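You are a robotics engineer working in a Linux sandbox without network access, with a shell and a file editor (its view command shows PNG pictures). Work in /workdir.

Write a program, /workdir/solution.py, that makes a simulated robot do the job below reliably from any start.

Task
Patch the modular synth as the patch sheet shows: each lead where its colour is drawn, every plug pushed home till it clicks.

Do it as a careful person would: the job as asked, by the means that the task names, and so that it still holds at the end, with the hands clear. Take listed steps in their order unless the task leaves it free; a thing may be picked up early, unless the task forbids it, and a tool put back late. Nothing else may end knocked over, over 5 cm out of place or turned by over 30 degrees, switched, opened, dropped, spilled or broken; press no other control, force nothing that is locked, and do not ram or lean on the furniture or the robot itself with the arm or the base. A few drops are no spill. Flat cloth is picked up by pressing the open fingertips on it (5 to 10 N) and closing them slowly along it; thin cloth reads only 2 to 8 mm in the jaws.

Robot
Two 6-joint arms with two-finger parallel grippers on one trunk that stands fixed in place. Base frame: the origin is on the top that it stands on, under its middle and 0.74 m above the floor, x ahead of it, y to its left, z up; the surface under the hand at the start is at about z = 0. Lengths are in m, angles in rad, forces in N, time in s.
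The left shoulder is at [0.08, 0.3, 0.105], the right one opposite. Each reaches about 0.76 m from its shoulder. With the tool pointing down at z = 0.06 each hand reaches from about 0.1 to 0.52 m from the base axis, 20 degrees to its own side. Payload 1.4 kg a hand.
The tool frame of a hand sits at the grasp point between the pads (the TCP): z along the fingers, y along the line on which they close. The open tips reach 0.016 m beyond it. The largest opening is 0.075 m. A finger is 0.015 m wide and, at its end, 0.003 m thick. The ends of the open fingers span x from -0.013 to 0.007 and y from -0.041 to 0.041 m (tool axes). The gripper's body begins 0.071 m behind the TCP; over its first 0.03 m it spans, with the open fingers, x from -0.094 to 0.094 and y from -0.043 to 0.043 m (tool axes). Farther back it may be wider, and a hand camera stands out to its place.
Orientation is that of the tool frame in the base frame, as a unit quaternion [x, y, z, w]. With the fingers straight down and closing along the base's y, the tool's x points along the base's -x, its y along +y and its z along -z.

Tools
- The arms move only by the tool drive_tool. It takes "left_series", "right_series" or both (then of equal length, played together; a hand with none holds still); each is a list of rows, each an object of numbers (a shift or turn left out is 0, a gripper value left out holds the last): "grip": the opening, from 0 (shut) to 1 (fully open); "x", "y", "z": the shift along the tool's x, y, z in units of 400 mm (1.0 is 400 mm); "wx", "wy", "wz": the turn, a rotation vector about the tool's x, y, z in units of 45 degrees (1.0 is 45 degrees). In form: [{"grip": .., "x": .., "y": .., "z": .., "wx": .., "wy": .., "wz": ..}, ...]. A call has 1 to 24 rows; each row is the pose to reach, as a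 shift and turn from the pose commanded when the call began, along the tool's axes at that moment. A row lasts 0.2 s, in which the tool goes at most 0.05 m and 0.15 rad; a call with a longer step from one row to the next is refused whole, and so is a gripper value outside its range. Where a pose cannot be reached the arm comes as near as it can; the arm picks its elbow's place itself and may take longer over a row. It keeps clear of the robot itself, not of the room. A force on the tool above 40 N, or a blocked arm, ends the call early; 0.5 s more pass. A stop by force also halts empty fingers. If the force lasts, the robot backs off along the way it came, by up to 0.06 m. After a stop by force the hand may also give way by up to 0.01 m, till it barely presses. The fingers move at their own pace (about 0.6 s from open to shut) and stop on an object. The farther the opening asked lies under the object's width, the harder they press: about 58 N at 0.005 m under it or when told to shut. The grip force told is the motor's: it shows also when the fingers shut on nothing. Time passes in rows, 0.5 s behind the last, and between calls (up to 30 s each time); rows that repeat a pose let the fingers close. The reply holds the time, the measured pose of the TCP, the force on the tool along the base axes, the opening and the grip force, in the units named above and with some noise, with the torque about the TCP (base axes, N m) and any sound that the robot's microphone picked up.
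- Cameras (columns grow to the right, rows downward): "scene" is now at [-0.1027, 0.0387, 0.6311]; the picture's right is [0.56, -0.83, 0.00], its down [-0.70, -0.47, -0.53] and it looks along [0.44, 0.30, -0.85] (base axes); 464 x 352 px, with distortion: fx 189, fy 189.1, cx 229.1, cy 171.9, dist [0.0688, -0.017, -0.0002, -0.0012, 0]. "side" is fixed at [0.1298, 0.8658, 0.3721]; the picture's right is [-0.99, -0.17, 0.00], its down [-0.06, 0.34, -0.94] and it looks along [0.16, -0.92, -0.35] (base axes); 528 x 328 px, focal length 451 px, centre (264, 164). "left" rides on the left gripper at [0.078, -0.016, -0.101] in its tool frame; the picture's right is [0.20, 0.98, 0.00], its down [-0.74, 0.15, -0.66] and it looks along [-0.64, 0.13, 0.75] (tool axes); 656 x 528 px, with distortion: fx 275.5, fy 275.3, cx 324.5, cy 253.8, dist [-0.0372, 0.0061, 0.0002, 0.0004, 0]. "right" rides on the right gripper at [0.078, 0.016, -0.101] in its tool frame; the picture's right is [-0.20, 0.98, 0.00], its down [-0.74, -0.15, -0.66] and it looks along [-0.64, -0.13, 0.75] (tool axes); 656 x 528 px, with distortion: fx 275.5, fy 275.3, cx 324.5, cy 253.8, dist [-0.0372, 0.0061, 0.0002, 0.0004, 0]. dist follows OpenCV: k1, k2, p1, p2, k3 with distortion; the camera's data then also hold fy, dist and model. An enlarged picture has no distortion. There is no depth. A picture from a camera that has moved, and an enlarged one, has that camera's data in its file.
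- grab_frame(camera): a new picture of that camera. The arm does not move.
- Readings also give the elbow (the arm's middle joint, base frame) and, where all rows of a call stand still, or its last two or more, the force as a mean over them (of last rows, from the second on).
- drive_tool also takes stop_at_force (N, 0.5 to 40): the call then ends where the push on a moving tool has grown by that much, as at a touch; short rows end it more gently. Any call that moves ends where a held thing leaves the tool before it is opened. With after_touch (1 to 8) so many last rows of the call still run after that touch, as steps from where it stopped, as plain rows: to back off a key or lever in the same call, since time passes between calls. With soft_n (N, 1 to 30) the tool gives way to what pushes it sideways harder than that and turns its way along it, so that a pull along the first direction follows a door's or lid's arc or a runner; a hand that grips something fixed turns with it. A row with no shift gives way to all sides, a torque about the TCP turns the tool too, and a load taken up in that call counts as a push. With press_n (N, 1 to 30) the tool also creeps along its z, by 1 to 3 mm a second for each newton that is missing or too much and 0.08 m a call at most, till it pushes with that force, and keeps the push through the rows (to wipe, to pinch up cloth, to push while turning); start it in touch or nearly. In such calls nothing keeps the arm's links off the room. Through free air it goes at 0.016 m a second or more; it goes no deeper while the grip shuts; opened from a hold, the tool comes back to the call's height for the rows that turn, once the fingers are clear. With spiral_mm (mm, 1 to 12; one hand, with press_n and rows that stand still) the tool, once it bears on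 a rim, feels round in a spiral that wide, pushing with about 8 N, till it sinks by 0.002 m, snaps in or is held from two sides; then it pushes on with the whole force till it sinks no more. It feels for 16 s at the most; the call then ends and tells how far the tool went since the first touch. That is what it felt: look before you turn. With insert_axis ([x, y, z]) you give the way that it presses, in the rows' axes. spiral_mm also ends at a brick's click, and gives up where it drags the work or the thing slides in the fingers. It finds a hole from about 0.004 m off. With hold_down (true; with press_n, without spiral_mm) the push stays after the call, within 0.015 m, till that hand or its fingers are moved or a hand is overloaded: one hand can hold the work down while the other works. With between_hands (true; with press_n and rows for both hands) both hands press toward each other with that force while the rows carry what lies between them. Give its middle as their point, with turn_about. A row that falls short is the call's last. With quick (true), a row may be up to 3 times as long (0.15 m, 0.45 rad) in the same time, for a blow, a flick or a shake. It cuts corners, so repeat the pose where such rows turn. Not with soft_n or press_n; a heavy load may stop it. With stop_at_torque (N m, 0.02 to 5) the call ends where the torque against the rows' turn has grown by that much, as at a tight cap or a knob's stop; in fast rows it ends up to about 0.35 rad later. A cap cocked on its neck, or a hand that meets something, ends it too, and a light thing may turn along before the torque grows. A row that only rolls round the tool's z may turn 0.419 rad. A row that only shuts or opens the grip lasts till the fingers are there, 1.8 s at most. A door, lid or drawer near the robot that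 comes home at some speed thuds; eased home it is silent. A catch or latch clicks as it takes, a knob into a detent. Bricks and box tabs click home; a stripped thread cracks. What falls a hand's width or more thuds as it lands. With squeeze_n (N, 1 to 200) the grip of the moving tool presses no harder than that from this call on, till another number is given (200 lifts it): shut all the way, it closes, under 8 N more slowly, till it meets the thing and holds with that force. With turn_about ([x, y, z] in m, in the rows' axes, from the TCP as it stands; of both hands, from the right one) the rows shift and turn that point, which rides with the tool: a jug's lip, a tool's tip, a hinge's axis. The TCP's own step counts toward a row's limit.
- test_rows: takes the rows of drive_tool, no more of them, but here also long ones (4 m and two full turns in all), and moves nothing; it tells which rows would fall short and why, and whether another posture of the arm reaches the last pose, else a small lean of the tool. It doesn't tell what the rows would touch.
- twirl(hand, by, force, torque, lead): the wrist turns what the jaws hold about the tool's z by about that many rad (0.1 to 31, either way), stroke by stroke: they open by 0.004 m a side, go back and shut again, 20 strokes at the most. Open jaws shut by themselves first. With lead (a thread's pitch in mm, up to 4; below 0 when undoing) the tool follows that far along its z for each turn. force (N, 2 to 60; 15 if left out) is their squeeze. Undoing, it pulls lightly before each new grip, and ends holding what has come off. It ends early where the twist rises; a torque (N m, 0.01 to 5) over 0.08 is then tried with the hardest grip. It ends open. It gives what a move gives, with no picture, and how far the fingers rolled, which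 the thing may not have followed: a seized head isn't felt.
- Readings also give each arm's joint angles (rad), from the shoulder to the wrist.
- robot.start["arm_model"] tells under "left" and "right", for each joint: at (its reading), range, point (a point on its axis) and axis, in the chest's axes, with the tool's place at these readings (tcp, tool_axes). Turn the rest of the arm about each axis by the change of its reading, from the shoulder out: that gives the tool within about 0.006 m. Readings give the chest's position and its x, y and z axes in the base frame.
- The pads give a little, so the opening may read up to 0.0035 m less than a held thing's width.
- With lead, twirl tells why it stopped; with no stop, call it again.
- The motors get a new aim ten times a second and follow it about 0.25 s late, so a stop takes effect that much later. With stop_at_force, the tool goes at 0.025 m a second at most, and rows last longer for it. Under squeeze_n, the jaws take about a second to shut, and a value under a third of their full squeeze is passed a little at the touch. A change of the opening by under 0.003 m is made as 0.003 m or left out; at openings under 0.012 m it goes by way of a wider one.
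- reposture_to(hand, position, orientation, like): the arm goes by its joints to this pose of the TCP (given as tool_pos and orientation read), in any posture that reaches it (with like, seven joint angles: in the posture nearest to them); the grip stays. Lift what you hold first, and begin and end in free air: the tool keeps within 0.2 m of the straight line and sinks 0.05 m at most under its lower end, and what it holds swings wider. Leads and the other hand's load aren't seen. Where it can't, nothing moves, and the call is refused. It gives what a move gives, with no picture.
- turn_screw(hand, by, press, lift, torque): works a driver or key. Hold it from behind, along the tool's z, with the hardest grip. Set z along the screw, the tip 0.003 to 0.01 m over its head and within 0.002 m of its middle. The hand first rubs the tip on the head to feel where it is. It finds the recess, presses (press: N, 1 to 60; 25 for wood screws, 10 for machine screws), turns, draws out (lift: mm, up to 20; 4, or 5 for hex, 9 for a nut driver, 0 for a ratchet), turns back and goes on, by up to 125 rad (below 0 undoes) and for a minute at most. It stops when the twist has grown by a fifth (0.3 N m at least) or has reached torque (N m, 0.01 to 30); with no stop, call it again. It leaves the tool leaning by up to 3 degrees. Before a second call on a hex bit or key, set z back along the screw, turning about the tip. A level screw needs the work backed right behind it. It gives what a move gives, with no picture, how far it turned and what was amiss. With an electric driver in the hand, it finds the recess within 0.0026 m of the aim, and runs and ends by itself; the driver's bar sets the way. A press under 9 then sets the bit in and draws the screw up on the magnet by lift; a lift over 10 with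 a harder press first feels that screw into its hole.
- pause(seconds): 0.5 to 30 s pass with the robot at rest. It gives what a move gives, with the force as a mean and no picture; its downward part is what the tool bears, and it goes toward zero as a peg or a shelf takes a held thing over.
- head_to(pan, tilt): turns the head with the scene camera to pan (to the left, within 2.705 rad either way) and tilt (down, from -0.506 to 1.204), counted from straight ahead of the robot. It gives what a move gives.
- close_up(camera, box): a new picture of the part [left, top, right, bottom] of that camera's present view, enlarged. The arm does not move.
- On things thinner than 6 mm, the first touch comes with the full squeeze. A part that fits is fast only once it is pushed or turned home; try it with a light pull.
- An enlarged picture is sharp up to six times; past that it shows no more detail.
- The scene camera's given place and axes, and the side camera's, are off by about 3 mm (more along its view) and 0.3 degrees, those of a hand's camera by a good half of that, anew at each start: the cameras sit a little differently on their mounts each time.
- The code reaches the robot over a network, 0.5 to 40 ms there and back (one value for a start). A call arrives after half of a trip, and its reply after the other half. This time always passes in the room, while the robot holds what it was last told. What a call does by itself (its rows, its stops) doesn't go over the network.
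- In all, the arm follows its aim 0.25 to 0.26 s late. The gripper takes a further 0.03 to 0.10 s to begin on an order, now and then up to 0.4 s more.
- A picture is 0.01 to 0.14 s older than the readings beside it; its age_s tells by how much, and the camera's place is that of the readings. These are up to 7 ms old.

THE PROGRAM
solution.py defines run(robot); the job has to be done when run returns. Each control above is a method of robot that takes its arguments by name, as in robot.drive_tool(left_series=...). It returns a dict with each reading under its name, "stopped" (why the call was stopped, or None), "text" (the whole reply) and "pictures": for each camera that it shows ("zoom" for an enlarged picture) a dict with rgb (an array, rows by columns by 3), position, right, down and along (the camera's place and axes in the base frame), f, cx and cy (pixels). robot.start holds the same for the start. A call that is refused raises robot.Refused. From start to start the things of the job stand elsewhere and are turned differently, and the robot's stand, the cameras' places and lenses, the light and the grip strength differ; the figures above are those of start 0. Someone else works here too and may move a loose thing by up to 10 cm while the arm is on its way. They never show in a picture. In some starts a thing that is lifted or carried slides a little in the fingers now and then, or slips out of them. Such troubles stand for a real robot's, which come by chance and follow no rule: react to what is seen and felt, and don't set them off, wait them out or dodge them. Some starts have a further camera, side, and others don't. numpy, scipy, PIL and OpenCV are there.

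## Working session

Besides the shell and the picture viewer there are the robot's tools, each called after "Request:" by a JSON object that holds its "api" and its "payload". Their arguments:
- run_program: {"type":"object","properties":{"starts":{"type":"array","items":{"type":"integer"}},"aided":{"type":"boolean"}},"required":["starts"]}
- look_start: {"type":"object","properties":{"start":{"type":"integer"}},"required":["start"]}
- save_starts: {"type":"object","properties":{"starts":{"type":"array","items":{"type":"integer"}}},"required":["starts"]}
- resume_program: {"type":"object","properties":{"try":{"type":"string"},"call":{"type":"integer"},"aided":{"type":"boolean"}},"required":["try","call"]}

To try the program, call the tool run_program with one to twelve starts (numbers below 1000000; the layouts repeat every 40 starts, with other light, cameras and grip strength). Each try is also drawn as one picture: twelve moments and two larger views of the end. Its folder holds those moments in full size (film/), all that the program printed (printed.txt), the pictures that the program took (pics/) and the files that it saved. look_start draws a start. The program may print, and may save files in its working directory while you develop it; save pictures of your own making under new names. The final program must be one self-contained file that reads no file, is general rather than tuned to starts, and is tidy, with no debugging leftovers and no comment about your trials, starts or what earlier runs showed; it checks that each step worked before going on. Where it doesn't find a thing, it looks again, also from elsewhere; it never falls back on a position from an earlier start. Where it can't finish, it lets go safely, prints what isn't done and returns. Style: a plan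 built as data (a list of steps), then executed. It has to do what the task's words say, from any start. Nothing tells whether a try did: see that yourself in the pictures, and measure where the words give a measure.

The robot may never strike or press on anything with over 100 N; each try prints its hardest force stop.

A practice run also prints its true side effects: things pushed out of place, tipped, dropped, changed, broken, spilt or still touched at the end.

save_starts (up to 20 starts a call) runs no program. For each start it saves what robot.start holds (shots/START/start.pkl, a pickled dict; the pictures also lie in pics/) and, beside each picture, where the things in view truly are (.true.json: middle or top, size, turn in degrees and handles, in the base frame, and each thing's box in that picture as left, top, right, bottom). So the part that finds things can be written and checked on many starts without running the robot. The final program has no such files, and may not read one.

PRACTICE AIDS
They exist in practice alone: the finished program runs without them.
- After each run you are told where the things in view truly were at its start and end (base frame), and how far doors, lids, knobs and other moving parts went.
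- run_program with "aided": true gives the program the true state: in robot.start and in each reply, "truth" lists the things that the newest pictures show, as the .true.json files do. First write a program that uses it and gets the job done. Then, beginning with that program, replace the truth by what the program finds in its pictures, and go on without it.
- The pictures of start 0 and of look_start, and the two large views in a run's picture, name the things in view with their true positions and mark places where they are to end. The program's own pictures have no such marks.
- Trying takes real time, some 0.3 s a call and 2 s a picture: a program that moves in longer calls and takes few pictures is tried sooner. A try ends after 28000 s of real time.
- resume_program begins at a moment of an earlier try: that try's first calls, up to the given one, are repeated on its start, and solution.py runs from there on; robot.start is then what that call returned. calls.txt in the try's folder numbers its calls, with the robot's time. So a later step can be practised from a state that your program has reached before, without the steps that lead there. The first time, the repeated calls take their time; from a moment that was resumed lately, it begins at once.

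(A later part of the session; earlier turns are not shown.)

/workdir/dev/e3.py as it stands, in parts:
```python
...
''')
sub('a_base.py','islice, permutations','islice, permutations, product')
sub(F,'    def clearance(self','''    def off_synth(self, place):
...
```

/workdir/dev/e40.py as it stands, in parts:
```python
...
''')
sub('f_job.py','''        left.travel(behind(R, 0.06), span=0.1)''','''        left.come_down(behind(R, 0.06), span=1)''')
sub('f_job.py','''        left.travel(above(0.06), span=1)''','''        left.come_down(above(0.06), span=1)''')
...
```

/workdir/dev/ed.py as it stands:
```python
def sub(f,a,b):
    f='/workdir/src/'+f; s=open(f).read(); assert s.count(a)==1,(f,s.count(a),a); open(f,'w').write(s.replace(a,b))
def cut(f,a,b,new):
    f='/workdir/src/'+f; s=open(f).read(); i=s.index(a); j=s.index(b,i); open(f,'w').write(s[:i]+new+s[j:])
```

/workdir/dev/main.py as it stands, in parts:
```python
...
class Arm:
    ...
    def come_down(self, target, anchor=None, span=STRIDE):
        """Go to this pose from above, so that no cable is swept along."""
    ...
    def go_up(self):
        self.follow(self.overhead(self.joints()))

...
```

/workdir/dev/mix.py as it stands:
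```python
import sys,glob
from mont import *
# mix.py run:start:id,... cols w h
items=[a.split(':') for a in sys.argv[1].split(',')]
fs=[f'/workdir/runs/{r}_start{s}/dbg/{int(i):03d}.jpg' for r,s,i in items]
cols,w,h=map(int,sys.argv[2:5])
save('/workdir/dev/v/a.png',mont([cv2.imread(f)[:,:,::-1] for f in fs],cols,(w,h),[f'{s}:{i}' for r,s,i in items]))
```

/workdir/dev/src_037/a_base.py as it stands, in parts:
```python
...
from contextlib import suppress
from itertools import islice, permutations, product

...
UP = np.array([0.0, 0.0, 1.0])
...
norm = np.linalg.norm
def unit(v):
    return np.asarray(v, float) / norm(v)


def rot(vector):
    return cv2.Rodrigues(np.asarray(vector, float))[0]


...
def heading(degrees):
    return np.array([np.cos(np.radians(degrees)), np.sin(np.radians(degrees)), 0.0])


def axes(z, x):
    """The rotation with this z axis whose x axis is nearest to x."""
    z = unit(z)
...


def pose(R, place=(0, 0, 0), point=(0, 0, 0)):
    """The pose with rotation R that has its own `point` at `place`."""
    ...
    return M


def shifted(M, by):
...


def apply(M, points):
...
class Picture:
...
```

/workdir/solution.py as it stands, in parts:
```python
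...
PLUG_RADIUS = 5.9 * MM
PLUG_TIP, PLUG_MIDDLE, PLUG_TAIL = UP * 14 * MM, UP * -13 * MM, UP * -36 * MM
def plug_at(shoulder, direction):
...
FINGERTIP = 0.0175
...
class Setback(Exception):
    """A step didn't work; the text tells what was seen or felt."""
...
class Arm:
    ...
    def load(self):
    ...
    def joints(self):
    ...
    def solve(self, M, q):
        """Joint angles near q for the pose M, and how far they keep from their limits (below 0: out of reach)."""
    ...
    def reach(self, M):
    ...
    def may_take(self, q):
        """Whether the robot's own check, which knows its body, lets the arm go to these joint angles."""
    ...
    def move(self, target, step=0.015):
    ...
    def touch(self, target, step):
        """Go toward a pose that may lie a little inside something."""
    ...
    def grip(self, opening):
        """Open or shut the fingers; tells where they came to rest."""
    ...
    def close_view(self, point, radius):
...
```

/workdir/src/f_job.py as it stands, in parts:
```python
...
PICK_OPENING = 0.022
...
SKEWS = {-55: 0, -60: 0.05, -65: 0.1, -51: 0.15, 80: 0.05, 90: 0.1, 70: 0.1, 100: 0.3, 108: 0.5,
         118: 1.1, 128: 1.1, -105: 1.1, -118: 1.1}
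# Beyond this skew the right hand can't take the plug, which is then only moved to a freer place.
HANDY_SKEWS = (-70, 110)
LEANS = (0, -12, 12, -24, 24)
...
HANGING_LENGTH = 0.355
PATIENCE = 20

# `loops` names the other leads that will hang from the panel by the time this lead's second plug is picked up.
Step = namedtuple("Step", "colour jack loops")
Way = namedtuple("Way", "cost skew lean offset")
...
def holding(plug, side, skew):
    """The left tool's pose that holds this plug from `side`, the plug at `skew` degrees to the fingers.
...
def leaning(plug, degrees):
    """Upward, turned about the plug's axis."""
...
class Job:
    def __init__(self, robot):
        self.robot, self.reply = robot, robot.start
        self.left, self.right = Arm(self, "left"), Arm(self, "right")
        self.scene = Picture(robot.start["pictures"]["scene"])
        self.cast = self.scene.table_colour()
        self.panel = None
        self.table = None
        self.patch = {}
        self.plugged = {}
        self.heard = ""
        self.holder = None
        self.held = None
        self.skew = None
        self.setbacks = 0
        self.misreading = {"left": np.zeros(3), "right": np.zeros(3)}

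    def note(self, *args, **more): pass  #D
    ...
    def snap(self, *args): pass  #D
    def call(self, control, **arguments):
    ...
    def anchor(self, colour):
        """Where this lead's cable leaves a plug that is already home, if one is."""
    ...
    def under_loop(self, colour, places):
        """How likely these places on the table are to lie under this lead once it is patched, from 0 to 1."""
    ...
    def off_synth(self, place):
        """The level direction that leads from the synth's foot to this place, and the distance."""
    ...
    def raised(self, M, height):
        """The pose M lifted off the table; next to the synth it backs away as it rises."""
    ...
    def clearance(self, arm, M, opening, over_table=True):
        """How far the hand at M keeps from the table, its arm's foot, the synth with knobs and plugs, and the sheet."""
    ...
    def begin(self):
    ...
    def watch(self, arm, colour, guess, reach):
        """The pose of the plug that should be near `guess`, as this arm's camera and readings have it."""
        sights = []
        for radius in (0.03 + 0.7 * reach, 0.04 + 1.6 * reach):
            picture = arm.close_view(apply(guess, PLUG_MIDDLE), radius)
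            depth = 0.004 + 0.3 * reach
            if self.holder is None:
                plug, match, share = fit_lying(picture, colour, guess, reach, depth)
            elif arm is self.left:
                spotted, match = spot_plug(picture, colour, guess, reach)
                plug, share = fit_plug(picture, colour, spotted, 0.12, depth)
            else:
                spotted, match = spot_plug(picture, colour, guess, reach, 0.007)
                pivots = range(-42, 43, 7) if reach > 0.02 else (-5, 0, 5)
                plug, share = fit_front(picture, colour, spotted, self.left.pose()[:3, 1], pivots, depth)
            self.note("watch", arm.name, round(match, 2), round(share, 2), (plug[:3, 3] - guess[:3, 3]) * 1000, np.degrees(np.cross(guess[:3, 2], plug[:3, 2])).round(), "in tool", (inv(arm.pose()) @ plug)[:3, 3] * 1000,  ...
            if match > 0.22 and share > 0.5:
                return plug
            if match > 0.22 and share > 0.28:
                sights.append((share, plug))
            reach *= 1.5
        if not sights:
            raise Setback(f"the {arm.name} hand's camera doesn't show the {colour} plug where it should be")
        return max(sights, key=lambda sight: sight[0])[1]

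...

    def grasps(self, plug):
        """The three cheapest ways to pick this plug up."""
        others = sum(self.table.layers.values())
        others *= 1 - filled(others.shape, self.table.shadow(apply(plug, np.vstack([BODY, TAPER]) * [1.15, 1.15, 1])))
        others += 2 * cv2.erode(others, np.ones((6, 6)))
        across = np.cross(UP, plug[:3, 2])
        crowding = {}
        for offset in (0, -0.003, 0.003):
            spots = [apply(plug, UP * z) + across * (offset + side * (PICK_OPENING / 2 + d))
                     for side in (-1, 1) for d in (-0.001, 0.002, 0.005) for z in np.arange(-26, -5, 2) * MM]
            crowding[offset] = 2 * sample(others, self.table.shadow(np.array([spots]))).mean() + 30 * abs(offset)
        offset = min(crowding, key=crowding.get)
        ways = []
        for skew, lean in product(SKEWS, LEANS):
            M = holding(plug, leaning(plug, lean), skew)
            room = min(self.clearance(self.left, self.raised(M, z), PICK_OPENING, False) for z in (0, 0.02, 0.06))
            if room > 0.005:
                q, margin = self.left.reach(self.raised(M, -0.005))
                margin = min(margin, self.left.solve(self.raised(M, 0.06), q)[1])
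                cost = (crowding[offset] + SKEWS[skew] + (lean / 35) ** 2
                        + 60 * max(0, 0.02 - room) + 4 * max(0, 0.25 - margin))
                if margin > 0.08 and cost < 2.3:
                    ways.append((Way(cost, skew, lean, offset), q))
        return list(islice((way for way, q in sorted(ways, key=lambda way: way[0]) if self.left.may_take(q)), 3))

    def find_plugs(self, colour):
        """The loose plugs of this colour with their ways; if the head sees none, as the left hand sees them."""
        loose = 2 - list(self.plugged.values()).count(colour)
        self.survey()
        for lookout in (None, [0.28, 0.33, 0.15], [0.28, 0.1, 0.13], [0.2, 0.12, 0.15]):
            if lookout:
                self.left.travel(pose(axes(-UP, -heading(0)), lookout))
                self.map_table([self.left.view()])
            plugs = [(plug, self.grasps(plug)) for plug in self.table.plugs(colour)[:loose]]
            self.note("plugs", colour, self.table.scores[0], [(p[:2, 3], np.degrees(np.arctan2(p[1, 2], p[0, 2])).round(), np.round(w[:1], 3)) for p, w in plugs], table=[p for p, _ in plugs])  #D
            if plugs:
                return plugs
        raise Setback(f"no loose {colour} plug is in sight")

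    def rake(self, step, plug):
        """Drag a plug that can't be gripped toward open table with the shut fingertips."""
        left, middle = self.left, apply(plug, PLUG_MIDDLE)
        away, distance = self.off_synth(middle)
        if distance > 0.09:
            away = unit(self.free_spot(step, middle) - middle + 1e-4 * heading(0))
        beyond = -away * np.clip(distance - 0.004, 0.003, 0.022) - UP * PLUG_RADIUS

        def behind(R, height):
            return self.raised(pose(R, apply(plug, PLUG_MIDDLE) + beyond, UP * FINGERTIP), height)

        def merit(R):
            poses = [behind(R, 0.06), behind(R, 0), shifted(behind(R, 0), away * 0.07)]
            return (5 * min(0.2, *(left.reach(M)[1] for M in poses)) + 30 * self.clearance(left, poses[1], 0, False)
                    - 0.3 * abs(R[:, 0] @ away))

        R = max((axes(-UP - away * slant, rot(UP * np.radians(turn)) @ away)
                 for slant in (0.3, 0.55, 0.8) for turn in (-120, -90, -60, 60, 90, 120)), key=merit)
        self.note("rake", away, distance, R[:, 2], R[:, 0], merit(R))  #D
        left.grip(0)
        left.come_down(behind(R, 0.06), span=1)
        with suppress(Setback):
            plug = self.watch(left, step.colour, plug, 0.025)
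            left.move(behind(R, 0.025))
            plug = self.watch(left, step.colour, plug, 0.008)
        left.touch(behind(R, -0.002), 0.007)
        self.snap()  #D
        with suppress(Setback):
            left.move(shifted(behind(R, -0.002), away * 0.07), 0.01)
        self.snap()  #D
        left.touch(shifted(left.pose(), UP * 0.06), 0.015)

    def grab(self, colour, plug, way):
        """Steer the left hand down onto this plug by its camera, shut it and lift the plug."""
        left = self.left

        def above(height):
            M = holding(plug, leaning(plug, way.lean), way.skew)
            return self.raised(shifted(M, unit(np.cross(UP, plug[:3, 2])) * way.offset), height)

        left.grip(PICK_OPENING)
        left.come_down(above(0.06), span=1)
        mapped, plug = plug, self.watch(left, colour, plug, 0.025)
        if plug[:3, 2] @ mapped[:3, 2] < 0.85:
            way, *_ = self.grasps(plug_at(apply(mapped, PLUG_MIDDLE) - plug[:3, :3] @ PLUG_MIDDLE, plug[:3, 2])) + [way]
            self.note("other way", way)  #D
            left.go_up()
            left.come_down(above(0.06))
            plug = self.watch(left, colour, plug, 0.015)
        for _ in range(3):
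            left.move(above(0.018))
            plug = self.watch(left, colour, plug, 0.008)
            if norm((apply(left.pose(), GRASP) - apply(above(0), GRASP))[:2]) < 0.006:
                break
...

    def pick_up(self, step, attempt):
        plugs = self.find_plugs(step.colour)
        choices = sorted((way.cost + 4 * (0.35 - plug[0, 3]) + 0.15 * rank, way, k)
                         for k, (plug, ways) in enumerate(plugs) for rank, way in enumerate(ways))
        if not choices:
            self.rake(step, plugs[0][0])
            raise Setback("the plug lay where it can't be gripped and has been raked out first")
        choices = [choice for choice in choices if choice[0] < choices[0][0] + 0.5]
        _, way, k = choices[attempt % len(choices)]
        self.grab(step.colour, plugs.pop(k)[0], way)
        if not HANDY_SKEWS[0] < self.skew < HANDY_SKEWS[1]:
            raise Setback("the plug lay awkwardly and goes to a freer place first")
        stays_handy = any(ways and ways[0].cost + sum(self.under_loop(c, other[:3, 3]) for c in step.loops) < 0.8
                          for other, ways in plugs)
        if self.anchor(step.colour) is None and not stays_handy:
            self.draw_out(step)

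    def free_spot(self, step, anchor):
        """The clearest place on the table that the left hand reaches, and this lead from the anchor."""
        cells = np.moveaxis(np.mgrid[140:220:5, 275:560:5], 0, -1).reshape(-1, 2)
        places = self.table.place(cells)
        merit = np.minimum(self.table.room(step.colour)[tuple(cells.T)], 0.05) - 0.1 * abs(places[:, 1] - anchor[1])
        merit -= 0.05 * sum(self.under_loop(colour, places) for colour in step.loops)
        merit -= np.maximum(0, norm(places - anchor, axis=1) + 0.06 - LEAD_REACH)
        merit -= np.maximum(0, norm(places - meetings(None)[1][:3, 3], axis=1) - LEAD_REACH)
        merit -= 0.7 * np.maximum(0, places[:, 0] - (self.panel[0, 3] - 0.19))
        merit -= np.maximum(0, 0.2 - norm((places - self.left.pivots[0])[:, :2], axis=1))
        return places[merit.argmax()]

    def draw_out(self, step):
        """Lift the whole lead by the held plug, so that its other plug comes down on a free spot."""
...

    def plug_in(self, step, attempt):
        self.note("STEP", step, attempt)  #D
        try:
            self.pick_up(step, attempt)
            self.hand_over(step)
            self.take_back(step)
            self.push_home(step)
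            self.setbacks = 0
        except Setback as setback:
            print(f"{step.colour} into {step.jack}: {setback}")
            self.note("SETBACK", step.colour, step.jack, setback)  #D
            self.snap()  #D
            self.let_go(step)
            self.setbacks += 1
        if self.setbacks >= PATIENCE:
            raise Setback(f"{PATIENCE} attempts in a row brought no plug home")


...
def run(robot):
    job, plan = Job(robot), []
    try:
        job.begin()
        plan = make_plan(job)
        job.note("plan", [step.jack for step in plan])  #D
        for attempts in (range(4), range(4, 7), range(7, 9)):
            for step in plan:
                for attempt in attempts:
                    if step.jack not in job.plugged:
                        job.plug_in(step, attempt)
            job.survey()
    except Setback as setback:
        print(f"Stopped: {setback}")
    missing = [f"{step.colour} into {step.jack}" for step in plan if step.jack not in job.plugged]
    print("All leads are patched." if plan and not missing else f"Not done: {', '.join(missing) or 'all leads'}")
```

```bash
cd /workdir/dev; cat > e41.py <<'EOF'
from ed import *
cut('f_job.py','    def rake(self, step, plug):','    def grab(self','''    def rake(self, step, plug):
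        """Drag a plug that can't be gripped toward open table with the shut fingertips.

        Where they have tried that or can't get behind the plug, they catch its cable instead.
        """
        left, place = self.left, apply(plug, PLUG_MIDDLE)
        tries = len(self.tried_at(plug)) + (self.off_synth(place)[1] < 0.012)
        self.tried.append((place, None))
        if tries % 3:
            cable = self.table.place(np.argwhere(self.table.layers[step.colour] > 0.5))
            behind_tail = apply(plug, PLUG_TAIL - UP * 0.025 * (tries % 3))
            place = min(cable, key=lambda p: norm(p - behind_tail) + 5 * max(0, 0.024 - self.off_synth(p)[1]))
        away, distance = self.off_synth(place)
        if distance > 0.09:
            away = unit(self.free_spot(step, place) - place + 1e-4 * heading(0))
        elif abs(away @ self.panel[:3, 0]) > 0.7:
            away = unit(away - 0.7 * heading(0))
        beyond = place - apply(plug, PLUG_MIDDLE) - away * np.clip(distance - 0.004, 0.003, 0.022) - UP * PLUG_RADIUS

        def behind(R, height):
            return self.raised(pose(R, apply(plug, PLUG_MIDDLE) + beyond, UP * FINGERTIP), height)

        def merit(R):
            poses = [behind(R, 0.06), behind(R, 0), shifted(behind(R, 0), away * RAKE_LENGTH)]
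            room = min(self.clearance(left, M, 0, False) for M in poses[:2])
            return (5 * min(0.2, *(left.reach(M)[1] for M in poses)) + 60 * min(room, 0.01)
                    - 0.3 * abs(R[:, 0] @ away) + 0.3 * R[:, 2] @ (away - UP))

        R = max((axes(heading(toward) * slant - UP, rot(UP * np.radians(turn)) @ away)
                 for toward in range(-120, 121, 40) for slant in (0.4, 0.8) for turn in (-120, -90, -60, 60, 90, 120)),
                key=merit)
        self.note("rake", tries, place, away, distance, R[:, 2], R[:, 0], merit(R))  #D
        left.grip(0)
        left.come_down(behind(R, 0.06), span=1)
        with suppress(Setback):
            plug = self.watch(left, step.colour, plug, 0.025)
            left.move(behind(R, 0.025))
            plug = self.watch(left, step.colour, plug, 0.008)
        left.touch(behind(R, -0.004), 0.007)
        self.snap()  #D
        with suppress(Setback):
            left.move(shifted(behind(R, -0.006), away * RAKE_LENGTH), 0.01)
        self.snap()  #D
        left.touch(shifted(left.pose(), UP * 0.06), 0.015)

''')
sub('f_job.py','''    def grasps(self, plug):
        """The three cheapest ways to pick this plug up."""''','''    def tried_at(self, plug):
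        """The ways in which a plug was tried for at this place before; None stands for raking."""
        return [way for place, way in self.tried if norm(place - apply(plug, PLUG_MIDDLE)) < 0.012]

    def grasps(self, plug):
        """The cheapest way to pick this plug up, if there is one. A way that was tried here in vain costs more."""''')
cut('f_job.py','''        ways = []
        for skew, lean in product(SKEWS, LEANS):''','    def find_plugs','''        ways, tried = [], [way for way in self.tried_at(plug) if way]
        for skew, lean in product(SKEWS, LEANS):
            M = holding(plug, leaning(plug, lean), skew)
            room = min(self.clearance(self.left, self.raised(M, z), PICK_OPENING, False) for z in (0, 0.02, 0.06))
            if room > 0.005:
                q, margin = self.left.reach(self.raised(M, -0.005))
                margin = min(margin, self.left.solve(self.raised(M, 0.06), q)[1])
                cost = (crowding[offset] + SKEWS[skew] + (lean / 35) ** 2
                        + 60 * max(0, 0.02 - room) + 4 * max(0, 0.25 - margin)
                        + sum(0.3 + 0.5 * (abs(way.skew - skew) + abs(way.lean - lean) < 20) for way in tried))
                if margin > 0.08 and cost < 2.3:
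                    ways.append((Way(cost, skew, lean, offset), q))
        return next((way for way, q in sorted(ways, key=lambda way: way[0]) if self.left.may_take(q)), None)

''')
sub('f_job.py','def grasps(self, plug)','def way_to(self, plug)')
sub('f_job.py','[(plug, self.grasps(plug)) for plug','[(plug, self.way_to(plug)) for plug')
sub('f_job.py','np.round(w[:1], 3)) for p, w','w and np.round(w, 3)) for p, w')
sub('f_job.py','''            way, *_ = self.grasps(plug_at(apply(mapped, PLUG_MIDDLE) - plug[:3, :3] @ PLUG_MIDDLE, plug[:3, 2])) + [way]
''','''            way = self.way_to(pose(plug[:3, :3], apply(mapped, PLUG_MIDDLE), PLUG_MIDDLE)) or way
''')
cut('f_job.py','    def pick_up(self, step, attempt):','    def free_spot','''    def pick_up(self, step):
        plugs = self.find_plugs(step.colour)
        plugs.sort(key=lambda found: found[1].cost - 4 * found[0][0, 3] if found[1] else np.inf)
        (plug, way), *others = plugs
        if not way:
            self.rake(step, plug)
            raise Setback("the plug lay where it can't be gripped and has been raked out first")
        self.tried.append((apply(plug, PLUG_MIDDLE), way))
        self.grab(step.colour, plug, way)
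        if not HANDY_SKEWS[0] < self.skew < HANDY_SKEWS[1]:
            raise Setback("the plug lay awkwardly and goes to a freer place first")
        stays_handy = any(way and way.cost + sum(self.under_loop(c, other[:3, 3]) for c in step.loops) < 0.8
                          for other, way in others)
        if self.anchor(step.colour) is None and not stays_handy:
            self.draw_out(step)

''')
sub('f_job.py','''    def plug_in(self, step, attempt):
        self.note("STEP", step, attempt)  #D
        try:
            self.pick_up(step, attempt)''','''    def plug_in(self, step):
        self.note("STEP", step)  #D
        try:
            self.pick_up(step)''')
sub('f_job.py','''            self.setbacks = 0
        except''','''            self.setbacks, self.tried = 0, []
        except''')
sub('f_job.py','''        self.setbacks = 0
        self.misreading''','''        self.setbacks = 0
        self.tried = []
        self.misreading''')
sub('f_job.py','''        for attempts in (range(4), range(4, 7), range(7, 9)):
            for step in plan:
                for attempt in attempts:
                    if step.jack not in job.plugged:
                        job.plug_in(step, attempt)
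''','''        for attempts in ROUNDS:
            for step in plan:
                for _ in range(attempts):
                    if step.jack not in job.plugged:
                        job.plug_in(step)
''')
sub('f_job.py','''PATIENCE = 20
''','''RAKE_LENGTH = 0.08
# The plan is gone through once for each of these numbers, with so many attempts at each step that is still open.
ROUNDS = (4, 4, 3)
PATIENCE = 20
''')
sub('f_job.py','118: 1.1, 128: 1.1, -105: 1.1, -118: 1.1}','118: 1.1, 128: 1.1, -85: 1.1, -105: 1.1, -118: 1.1}')
sub('a_base.py','from itertools import islice, permutations, product','from itertools import permutations, product')
EOF
python3 e41.py
cat > resume_base.py <<'EOF'

PATCH = {"yellow": ["sequencer pitch", "oscillator pitch"], "red": ["oscillator pulse", "filter in"], "blue": ["filter cutoff", "wobbler sine"], "green": ["filter out", "output in"]}
def resumed(robot, start, jacks):
    now = robot._robot.start
    class P:
        def __getattr__(self, name):
            return pickle.load(open(f"/workdir/shots/{start}/start.pkl", "rb")) if name == "start" else getattr(robot, name)
    job = Job(P())
    job.call("pause", seconds=0.5)
    for arm in (job.left, job.right):
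        arm.aim = arm.joints()
    job.scene = Picture(robot.grab_frame(camera="scene")["pictures"]["scene"])
    job.patch = PATCH
    job.plugged = {j: c for c in PATCH for j in PATCH[c] if j in jacks}
    return job
EOF
cat > r35.py <<'EOF'
def _run(robot):
    job = resumed(robot, 35, ["filter out", "filter cutoff", "wobbler sine"])
    step = Step("green", "output in", ("blue",))
    for _ in range(4):
        if step.jack not in job.plugged:
            job.plug_in(step)
EOF
python3 build.py dev; cat resume_base.py r35.py >> ../solution.py; python3 tr.py 037_start35 400 419 100 | head
```

```text
[400] grip left .017 .0173
[402] left [.366 .137 .131] err [-1.0,-.1,.8] F [.2,.0,-1.6] w .0173
[403] left [.365 .136 .17] err [-.6,-1.7,-1.4] F [.2,.2,-1.2] w .0173
[403] STEP green,output in,loops=(blue,)) 0
[403] route left 1 .016
[415] left [.298 .451 .202] err [-2.1,1.0,1.8] F [2.0,-1.0,-2.0] w .0173
[416] synth .56 [.431 .196 .075]
[416] <083> panel at [.431 .196 .075] -4.7
[419] <084> plugs green [.53,.51] [(([.374,.136]),(-96.0),([],dtype=float64))]
[419] rake [-.997 .082 .] .006123462647071538 [.623 -.051 -.781] [.082 .997 -.] 1.0203524979753351
```

Request:
{"api": "resume_program", "payload": {"try": "037_start35", "call": 415}}

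```text
start 35: the program ran to its end; ended at 583 s after 157 calls; force stops 0; side effects: none; picture: runs/040_start35/film.png
truly, at the start (base frame, m): yellow synth lead middle [0.277, 0.357, 0.003]; yellow patch plug middle [0.218, 0.27, 0.006], turned 153.0 degrees; yellow patch plug middle [0.252, 0.255, 0.006], turned 159.0 degrees; red synth lead middle [0.191, 0.044, 0.003]; red patch plug middle [0.212, 0.147, 0.006], turned 147.0 degrees; red patch plug middle [0.247, 0.133, 0.006], turned 1.0 degrees; blue synth lead middle [0.305, 0.05, 0.003]; blue patch plug middle [0.297, 0.154, 0.006], turned 8.0 degrees; blue patch plug middle [0.334, 0.151, 0.006], turned 54.0 degrees; green synth lead middle [0.322, 0.331, 0.004]; green patch plug middle [0.304, 0.227, 0.006], turned 1.0 degrees; green patch plug middle [0.341, 0.227, 0.006], turned 2.0 degrees; sequencer knob middle [0.454, 0.307, 0.103], turned to 135.0 degrees (shut 0.0, open 270.0); oscillator knob middle [0.449, 0.251, 0.103], turned to 0.0 degrees (shut 0.0, open 270.0); filter knob middle [0.445, 0.195, 0.103], turned to 270.0 degrees (shut 0.0, open 270.0); black piano key middle [0.448, -0.27, 0.014], turned -89.0 degrees
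truly, at the end (base frame, m): yellow synth lead middle [0.274, 0.185, 0.032]; yellow patch plug middle [0.204, 0.26, 0.006], turned 53.0 degrees; yellow patch plug middle [0.171, 0.206, 0.008], turned 112.0 degrees; red synth lead middle [0.19, 0.043, 0.003]; red patch plug middle [0.212, 0.147, 0.006], turned 143.0 degrees; red patch plug middle [0.245, 0.131, 0.006], turned -16.0 degrees; blue synth lead middle [0.355, 0.141, 0.052]; blue patch plug middle [0.41, 0.131, 0.079], turned 112.0 degrees; blue patch plug middle [0.414, 0.186, 0.079], turned 102.0 degrees; green synth lead middle [0.31, 0.148, 0.052]; green patch plug middle [0.389, 0.186, 0.053], turned -58.0 degrees; green patch plug middle [0.381, 0.088, 0.053], turned -65.0 degrees; output knob middle [0.436, 0.084, 0.103], turned to 0.0 degrees (shut 0.0, open 270.0); wobbler knob middle [0.44, 0.139, 0.103], turned to 135.0 degrees (shut 0.0, open 270.0); filter knob middle [0.445, 0.195, 0.103], turned to 270.0 degrees (shut 0.0, open 270.0); modular synth middle [0.441, 0.195, 0.063], turned -95.0 degrees
truly, parts that move: sequencer knob turns from 0 (shut) to 270 (open) degrees: 135 at the start, 135 to 135 on the way, 135 at the end; oscillator knob turns from 0 (shut) to 270 (open) degrees: 0 at the start, 0 to 0 on the way, 0 at the end; filter knob turns from 0 (shut) to 270 (open) degrees: 270 at the start, 270 to 270 on the way, 270 at the end; wobbler knob turns from 0 (shut) to 270 (open) degrees: 135 at the start, 135 to 135 on the way, 135 at the end; output knob turns from 0 (shut) to 270 (open) degrees: 0 at the start, 0 to 0 on the way, 0 at the end
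green into output in: the plug lay where it can't be gripped and has been raked out first
green into output in: the plug lay where it can't be gripped and has been raked out first
```

```bash
cd /workdir/dev; python3 tr.py 040_start35 0 90 150 | grep -v "route\|synth\|panel at"; ls /workdir/runs/040_start35/dbg | wc -l
```

```text
[2] STEP green,output in,loops=(blue,))
[6] <002> plugs green [.52,.51] [(([.374,.136]),(-96.0),None)]
[6] rake 1 [.362 .217 .006] [-.997 .083 .] .024570322257683824 [.371 . -.928] [-.071 -.997 -.029] 1.089131394138159
[7] grip left 0 .0
[8] left [.338 .218 .18] err [2.3,-.7,1.1] F [-.3,2.0,-1.9] w .0
[11] left [.342 .222 .079] err [6.0,3.2,2.7] F [-.1,-1.0,1.4] w .0
[12] <003> watch left .61 .73 [-6.4 -1.6 -6.] [-1. . 1.] in tool [88.4 .4 81.7]
[14] left [.365 .218 .037] err [.5,4.3,1.6] F [.2,-.5,1.3] w .0
[15] <004> watch left .58 .75 [1.138 .848 .966] [1. -. .] in tool [83.9 4. 34.]
[16] left [.37 .217 .013] err [-.2,2.3,6.0] F [-3.2,1.5,5.8] w .0
[17] <005> snap
[19] left [.304 .225 .012] err [13.4,3.8,7.0] F [3.7,.7,.9] w .0
[20] <006> snap
[21] left [.296 .225 .068] err [-7.8,-.1,-4.4] F [.5,.6,-.8] w .0
[21] SETBACK green output in the plug lay where it cant be gripped and has been raked out first
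[22] <007> snap
[23] grip left .026 .0258
[25] left [.271 .224 .124] err [-7.1,-1.2,-4.8] F [.7,.9,-1.4] w .0258
[27] left [.269 .223 .168] err [-2.6,-.4,-1.6] F [-1.2,.9,-2.9] w .0258
[34] left [.306 .451 .208] err [5.6,1.3,7.6] F [-.6,-.8,-1.3] w .0258
[34] STEP green,output in,loops=(blue,))
[38] <009> plugs green [.72] [(([.373,.167]),(-6.0),None)]
[38] rake 0 [.367 .178 .006] [-.997 .083 .] .016519555275042452 [.285 .239 -.928] [.502 .788 .356] 1.0384566284173902
[39] grip left 0 .0
[41] left [.326 .178 .169] err [-8.1,2.2,-1.1] F [-1.3,1.4,-1.5] w .0
[44] left [.334 .184 .075] err [-.3,7.6,-1.4] F [-1.0,-1.0,1.6] w .0
[45] <010> watch left .8 .99 [-1.6 8.9 -7.2] [1. 1. -3.] in tool [-15.8 28.3 79.]
[47] left [.37 .188 .035] err [1.1,5.1,.5] F [-3.0,1.2,.6] w .0
[48] <011> watch left .6 .31 [2.2 4.4 -.7] [. . 1.] in tool [-16.8 4.3 33.7]
[49] <012> watch left .6 .47 [-2.2 12.5 -7.2] [34. 17. -1.] in tool [-14.9 -4.5 4.4]
[50] left [.374 .195 .02] err [1.0,3.8,13.3] F [-8.1,-3.0,11.8] w .0
[51] <013> snap
[54] left [.314 .202 .016] err [2.3,4.2,11.5] F [3.4,.2,5.8] w .0
[55] <014> snap
[57] <015> snap
[58] left [.326 .204 .074] err [1.7,-.4,-3.1] F [.3,-.3,-2.5] w .0
[58] SETBACK green output in the plug lay where it cant be gripped and has been raked out first
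[59] <016> snap
[60] grip left .026 .0258
[62] left [.312 .192 .13] err [.3,-.7,-5.0] F [.1,.7,-1.6] w .0258
[63] left [.31 .19 .169] err [-1.8,-2.2,-1.0] F [-.6,.5,-1.4] w .0258
[70] left [.307 .445 .214] err [7.2,-4.6,14.1] F [1.2,.6,.8] w .0258
[70] STEP green,output in,loops=(blue,))
[75] <018> plugs green [.86] [(([.337,.153]),(-84.0),([.874,-6. ,24. ,.]))]
[76] grip left .022 .0221
[77] left [.293 .186 .169] err [2.8,7.6,-1.1] F [.0,-.6,.5] w .0221
[80] left [.289 .185 .073] err [-1.8,7.3,-3.7] F [.7,.1,1.5] w .0221
[81] <019> watch left .84 .97 [-3.2 4.5 -9.6] [1. . -2.] in tool [13.6 8.9 91.6]
[83] left [.331 .182 .024] err [2.5,2.5,-1.5] F [.2,-.8,1.8] w .0221
[84] <020> watch left .74 .62 [.981 -1.258 1.317] [-1. -. -.] in tool [-1.6 -7.3 34.3]
[85] left [.329 .181 .015] err [-.2,2.6,8.9] F [-8.4,7.5,19.4] w .0221
[86] grip left 0 .0099
[88] left [.297 .178 .075] err [2.1,-3.6,1.8] F [1.6,-.1,-1.6] w .0099
39
```

```bash
cd /workdir/dev; python3 mix.py 040:35:1,040:35:8,040:35:17,040:35:11,040:35:12,040:35:20 3 480 380
```

```text
(no output)
```

View /workdir/dev/v/a.png

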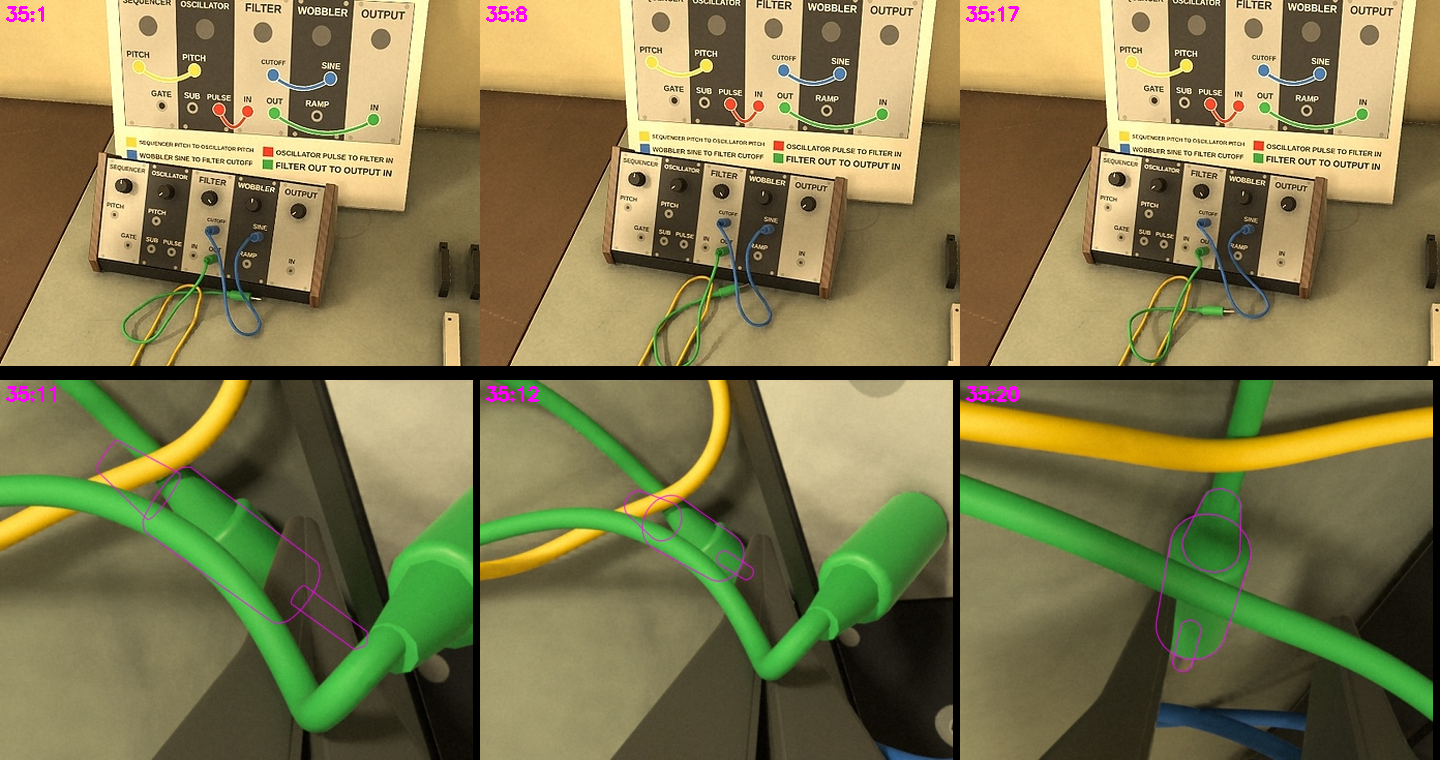

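```bash
cd /workdir/dev; cat > e42.py <<'EOF'
from ed import *
sub('f_job.py','''            if match > 0.22 and share > 0.5:
                return plug
            if match > 0.22 and share > 0.28:
                sights.append((share, plug))
''','''            if match > 0.22 and share > 0.28:
                sights.append((share, plug))
                if share > 0.5 or reach < 0.03:
                    break
''')
EOF
python3 e42.py; cat > p28b.py <<'EOF'

def _run(robot):
    job = Job(robot)
    job.begin()
    left = job.left
    corner = np.array([0.385, 0.335, 0.004])
    for hd, d in ((5, 0.05), (-25, 0.06), (-55, 0.07), (30, 0.07)):
        try:
            out = heading(hd)
            M = pose(axes(0.66 * out - 0.75 * UP, -UP), corner - out * d + UP * 0.028 + np.cross(UP, out) * 0.0)
            left.come_down(M, span=1)
            job.note("look", hd, picture=left.close_view(corner, 0.05))
            left.go_up()
        except Setback as s:
            job.note("SETBACK", s)
EOF
python3 build.py dev; cat p28b.py >> ../solution.py
```

```text
(no output)
```

Request:
{"api": "run_program", "payload": {"starts": [28]}}

```text
start 28: the program ran to its end; ended at 58 s after 51 calls; force stops 0; side effects: none; picture: runs/041_start28/film.png
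truly, at the start (base frame, m): yellow synth lead middle [0.273, 0.423, 0.003]; yellow patch plug middle [0.238, 0.324, 0.006], turned 152.0 degrees; yellow patch plug middle [0.276, 0.318, 0.006], turned 32.0 degrees; red synth lead middle [0.19, -0.037, 0.003]; red patch plug middle [0.2, 0.068, 0.006], turned 153.0 degrees; red patch plug middle [0.237, 0.058, 0.006], turned 7.0 degrees; blue synth lead middle [0.266, -0.034, 0.003]; blue patch plug middle [0.301, 0.065, 0.006], turned -15.0 degrees; blue patch plug middle [0.334, 0.047, 0.006], turned 35.0 degrees; green synth lead middle [0.365, 0.288, 0.002]; green patch plug middle [0.295, 0.209, 0.006], turned -23.0 degrees; green patch plug middle [0.327, 0.189, 0.006], turned 105.0 degrees; sequencer knob middle [0.454, 0.316, 0.103], turned to 135.0 degrees (shut 0.0, open 270.0); oscillator knob middle [0.453, 0.26, 0.103], turned to 0.0 degrees (shut 0.0, open 270.0); filter knob middle [0.452, 0.204, 0.103], turned to 270.0 degrees (shut 0.0, open 270.0); modular synth middle [0.449, 0.204, 0.063], turned -91.0 degrees
truly, at the end (base frame, m): yellow synth lead middle [0.273, 0.423, 0.003]; yellow patch plug middle [0.238, 0.324, 0.006], turned 152.0 degrees; yellow patch plug middle [0.276, 0.318, 0.006], turned 32.0 degrees; red synth lead middle [0.19, -0.037, 0.003]; red patch plug middle [0.2, 0.068, 0.006], turned 153.0 degrees; red patch plug middle [0.237, 0.058, 0.006], turned 7.0 degrees; blue synth lead middle [0.266, -0.034, 0.003]; blue patch plug middle [0.301, 0.065, 0.006], turned -15.0 degrees; blue patch plug middle [0.334, 0.047, 0.006], turned 35.0 degrees; green synth lead middle [0.365, 0.288, 0.002]; green patch plug middle [0.295, 0.209, 0.006], turned -23.0 degrees; green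 patch plug middle [0.327, 0.189, 0.006], turned 105.0 degrees; sequencer knob middle [0.454, 0.316, 0.103], turned to 135.0 degrees (shut 0.0, open 270.0); oscillator knob middle [0.453, 0.26, 0.103], turned to 0.0 degrees (shut 0.0, open 270.0); filter knob middle [0.452, 0.204, 0.103], turned to 270.0 degrees (shut 0.0, open 270.0); white piano key middle [0.309, -0.264, 0.008], turned -91.0 degrees
truly, parts that move: sequencer knob turns from 0 (shut) to 270 (open) degrees: 135 at the start, 135 to 135 on the way, 135 at the end; oscillator knob turns from 0 (shut) to 270 (open) degrees: 0 at the start, 0 to 0 on the way, 0 at the end; filter knob turns from 0 (shut) to 270 (open) degrees: 270 at the start, 270 to 270 on the way, 270 at the end
```

```bash
cd /workdir/dev; grep -E "look|SETBACK" /workdir/runs/041_start28/trace.txt; python3 mix.py $(ls /workdir/runs/041_start28/dbg | tail -n +2 | sed 's/.jpg//; s/^/041:28:/' | paste -sd,) 2 656 528
```

```text
[17] 17.7 <002> look 5
[27] 28.8 <003> look -25
[37] 40.0 <004> look -55
[47] 53.5 <005> look 30
```

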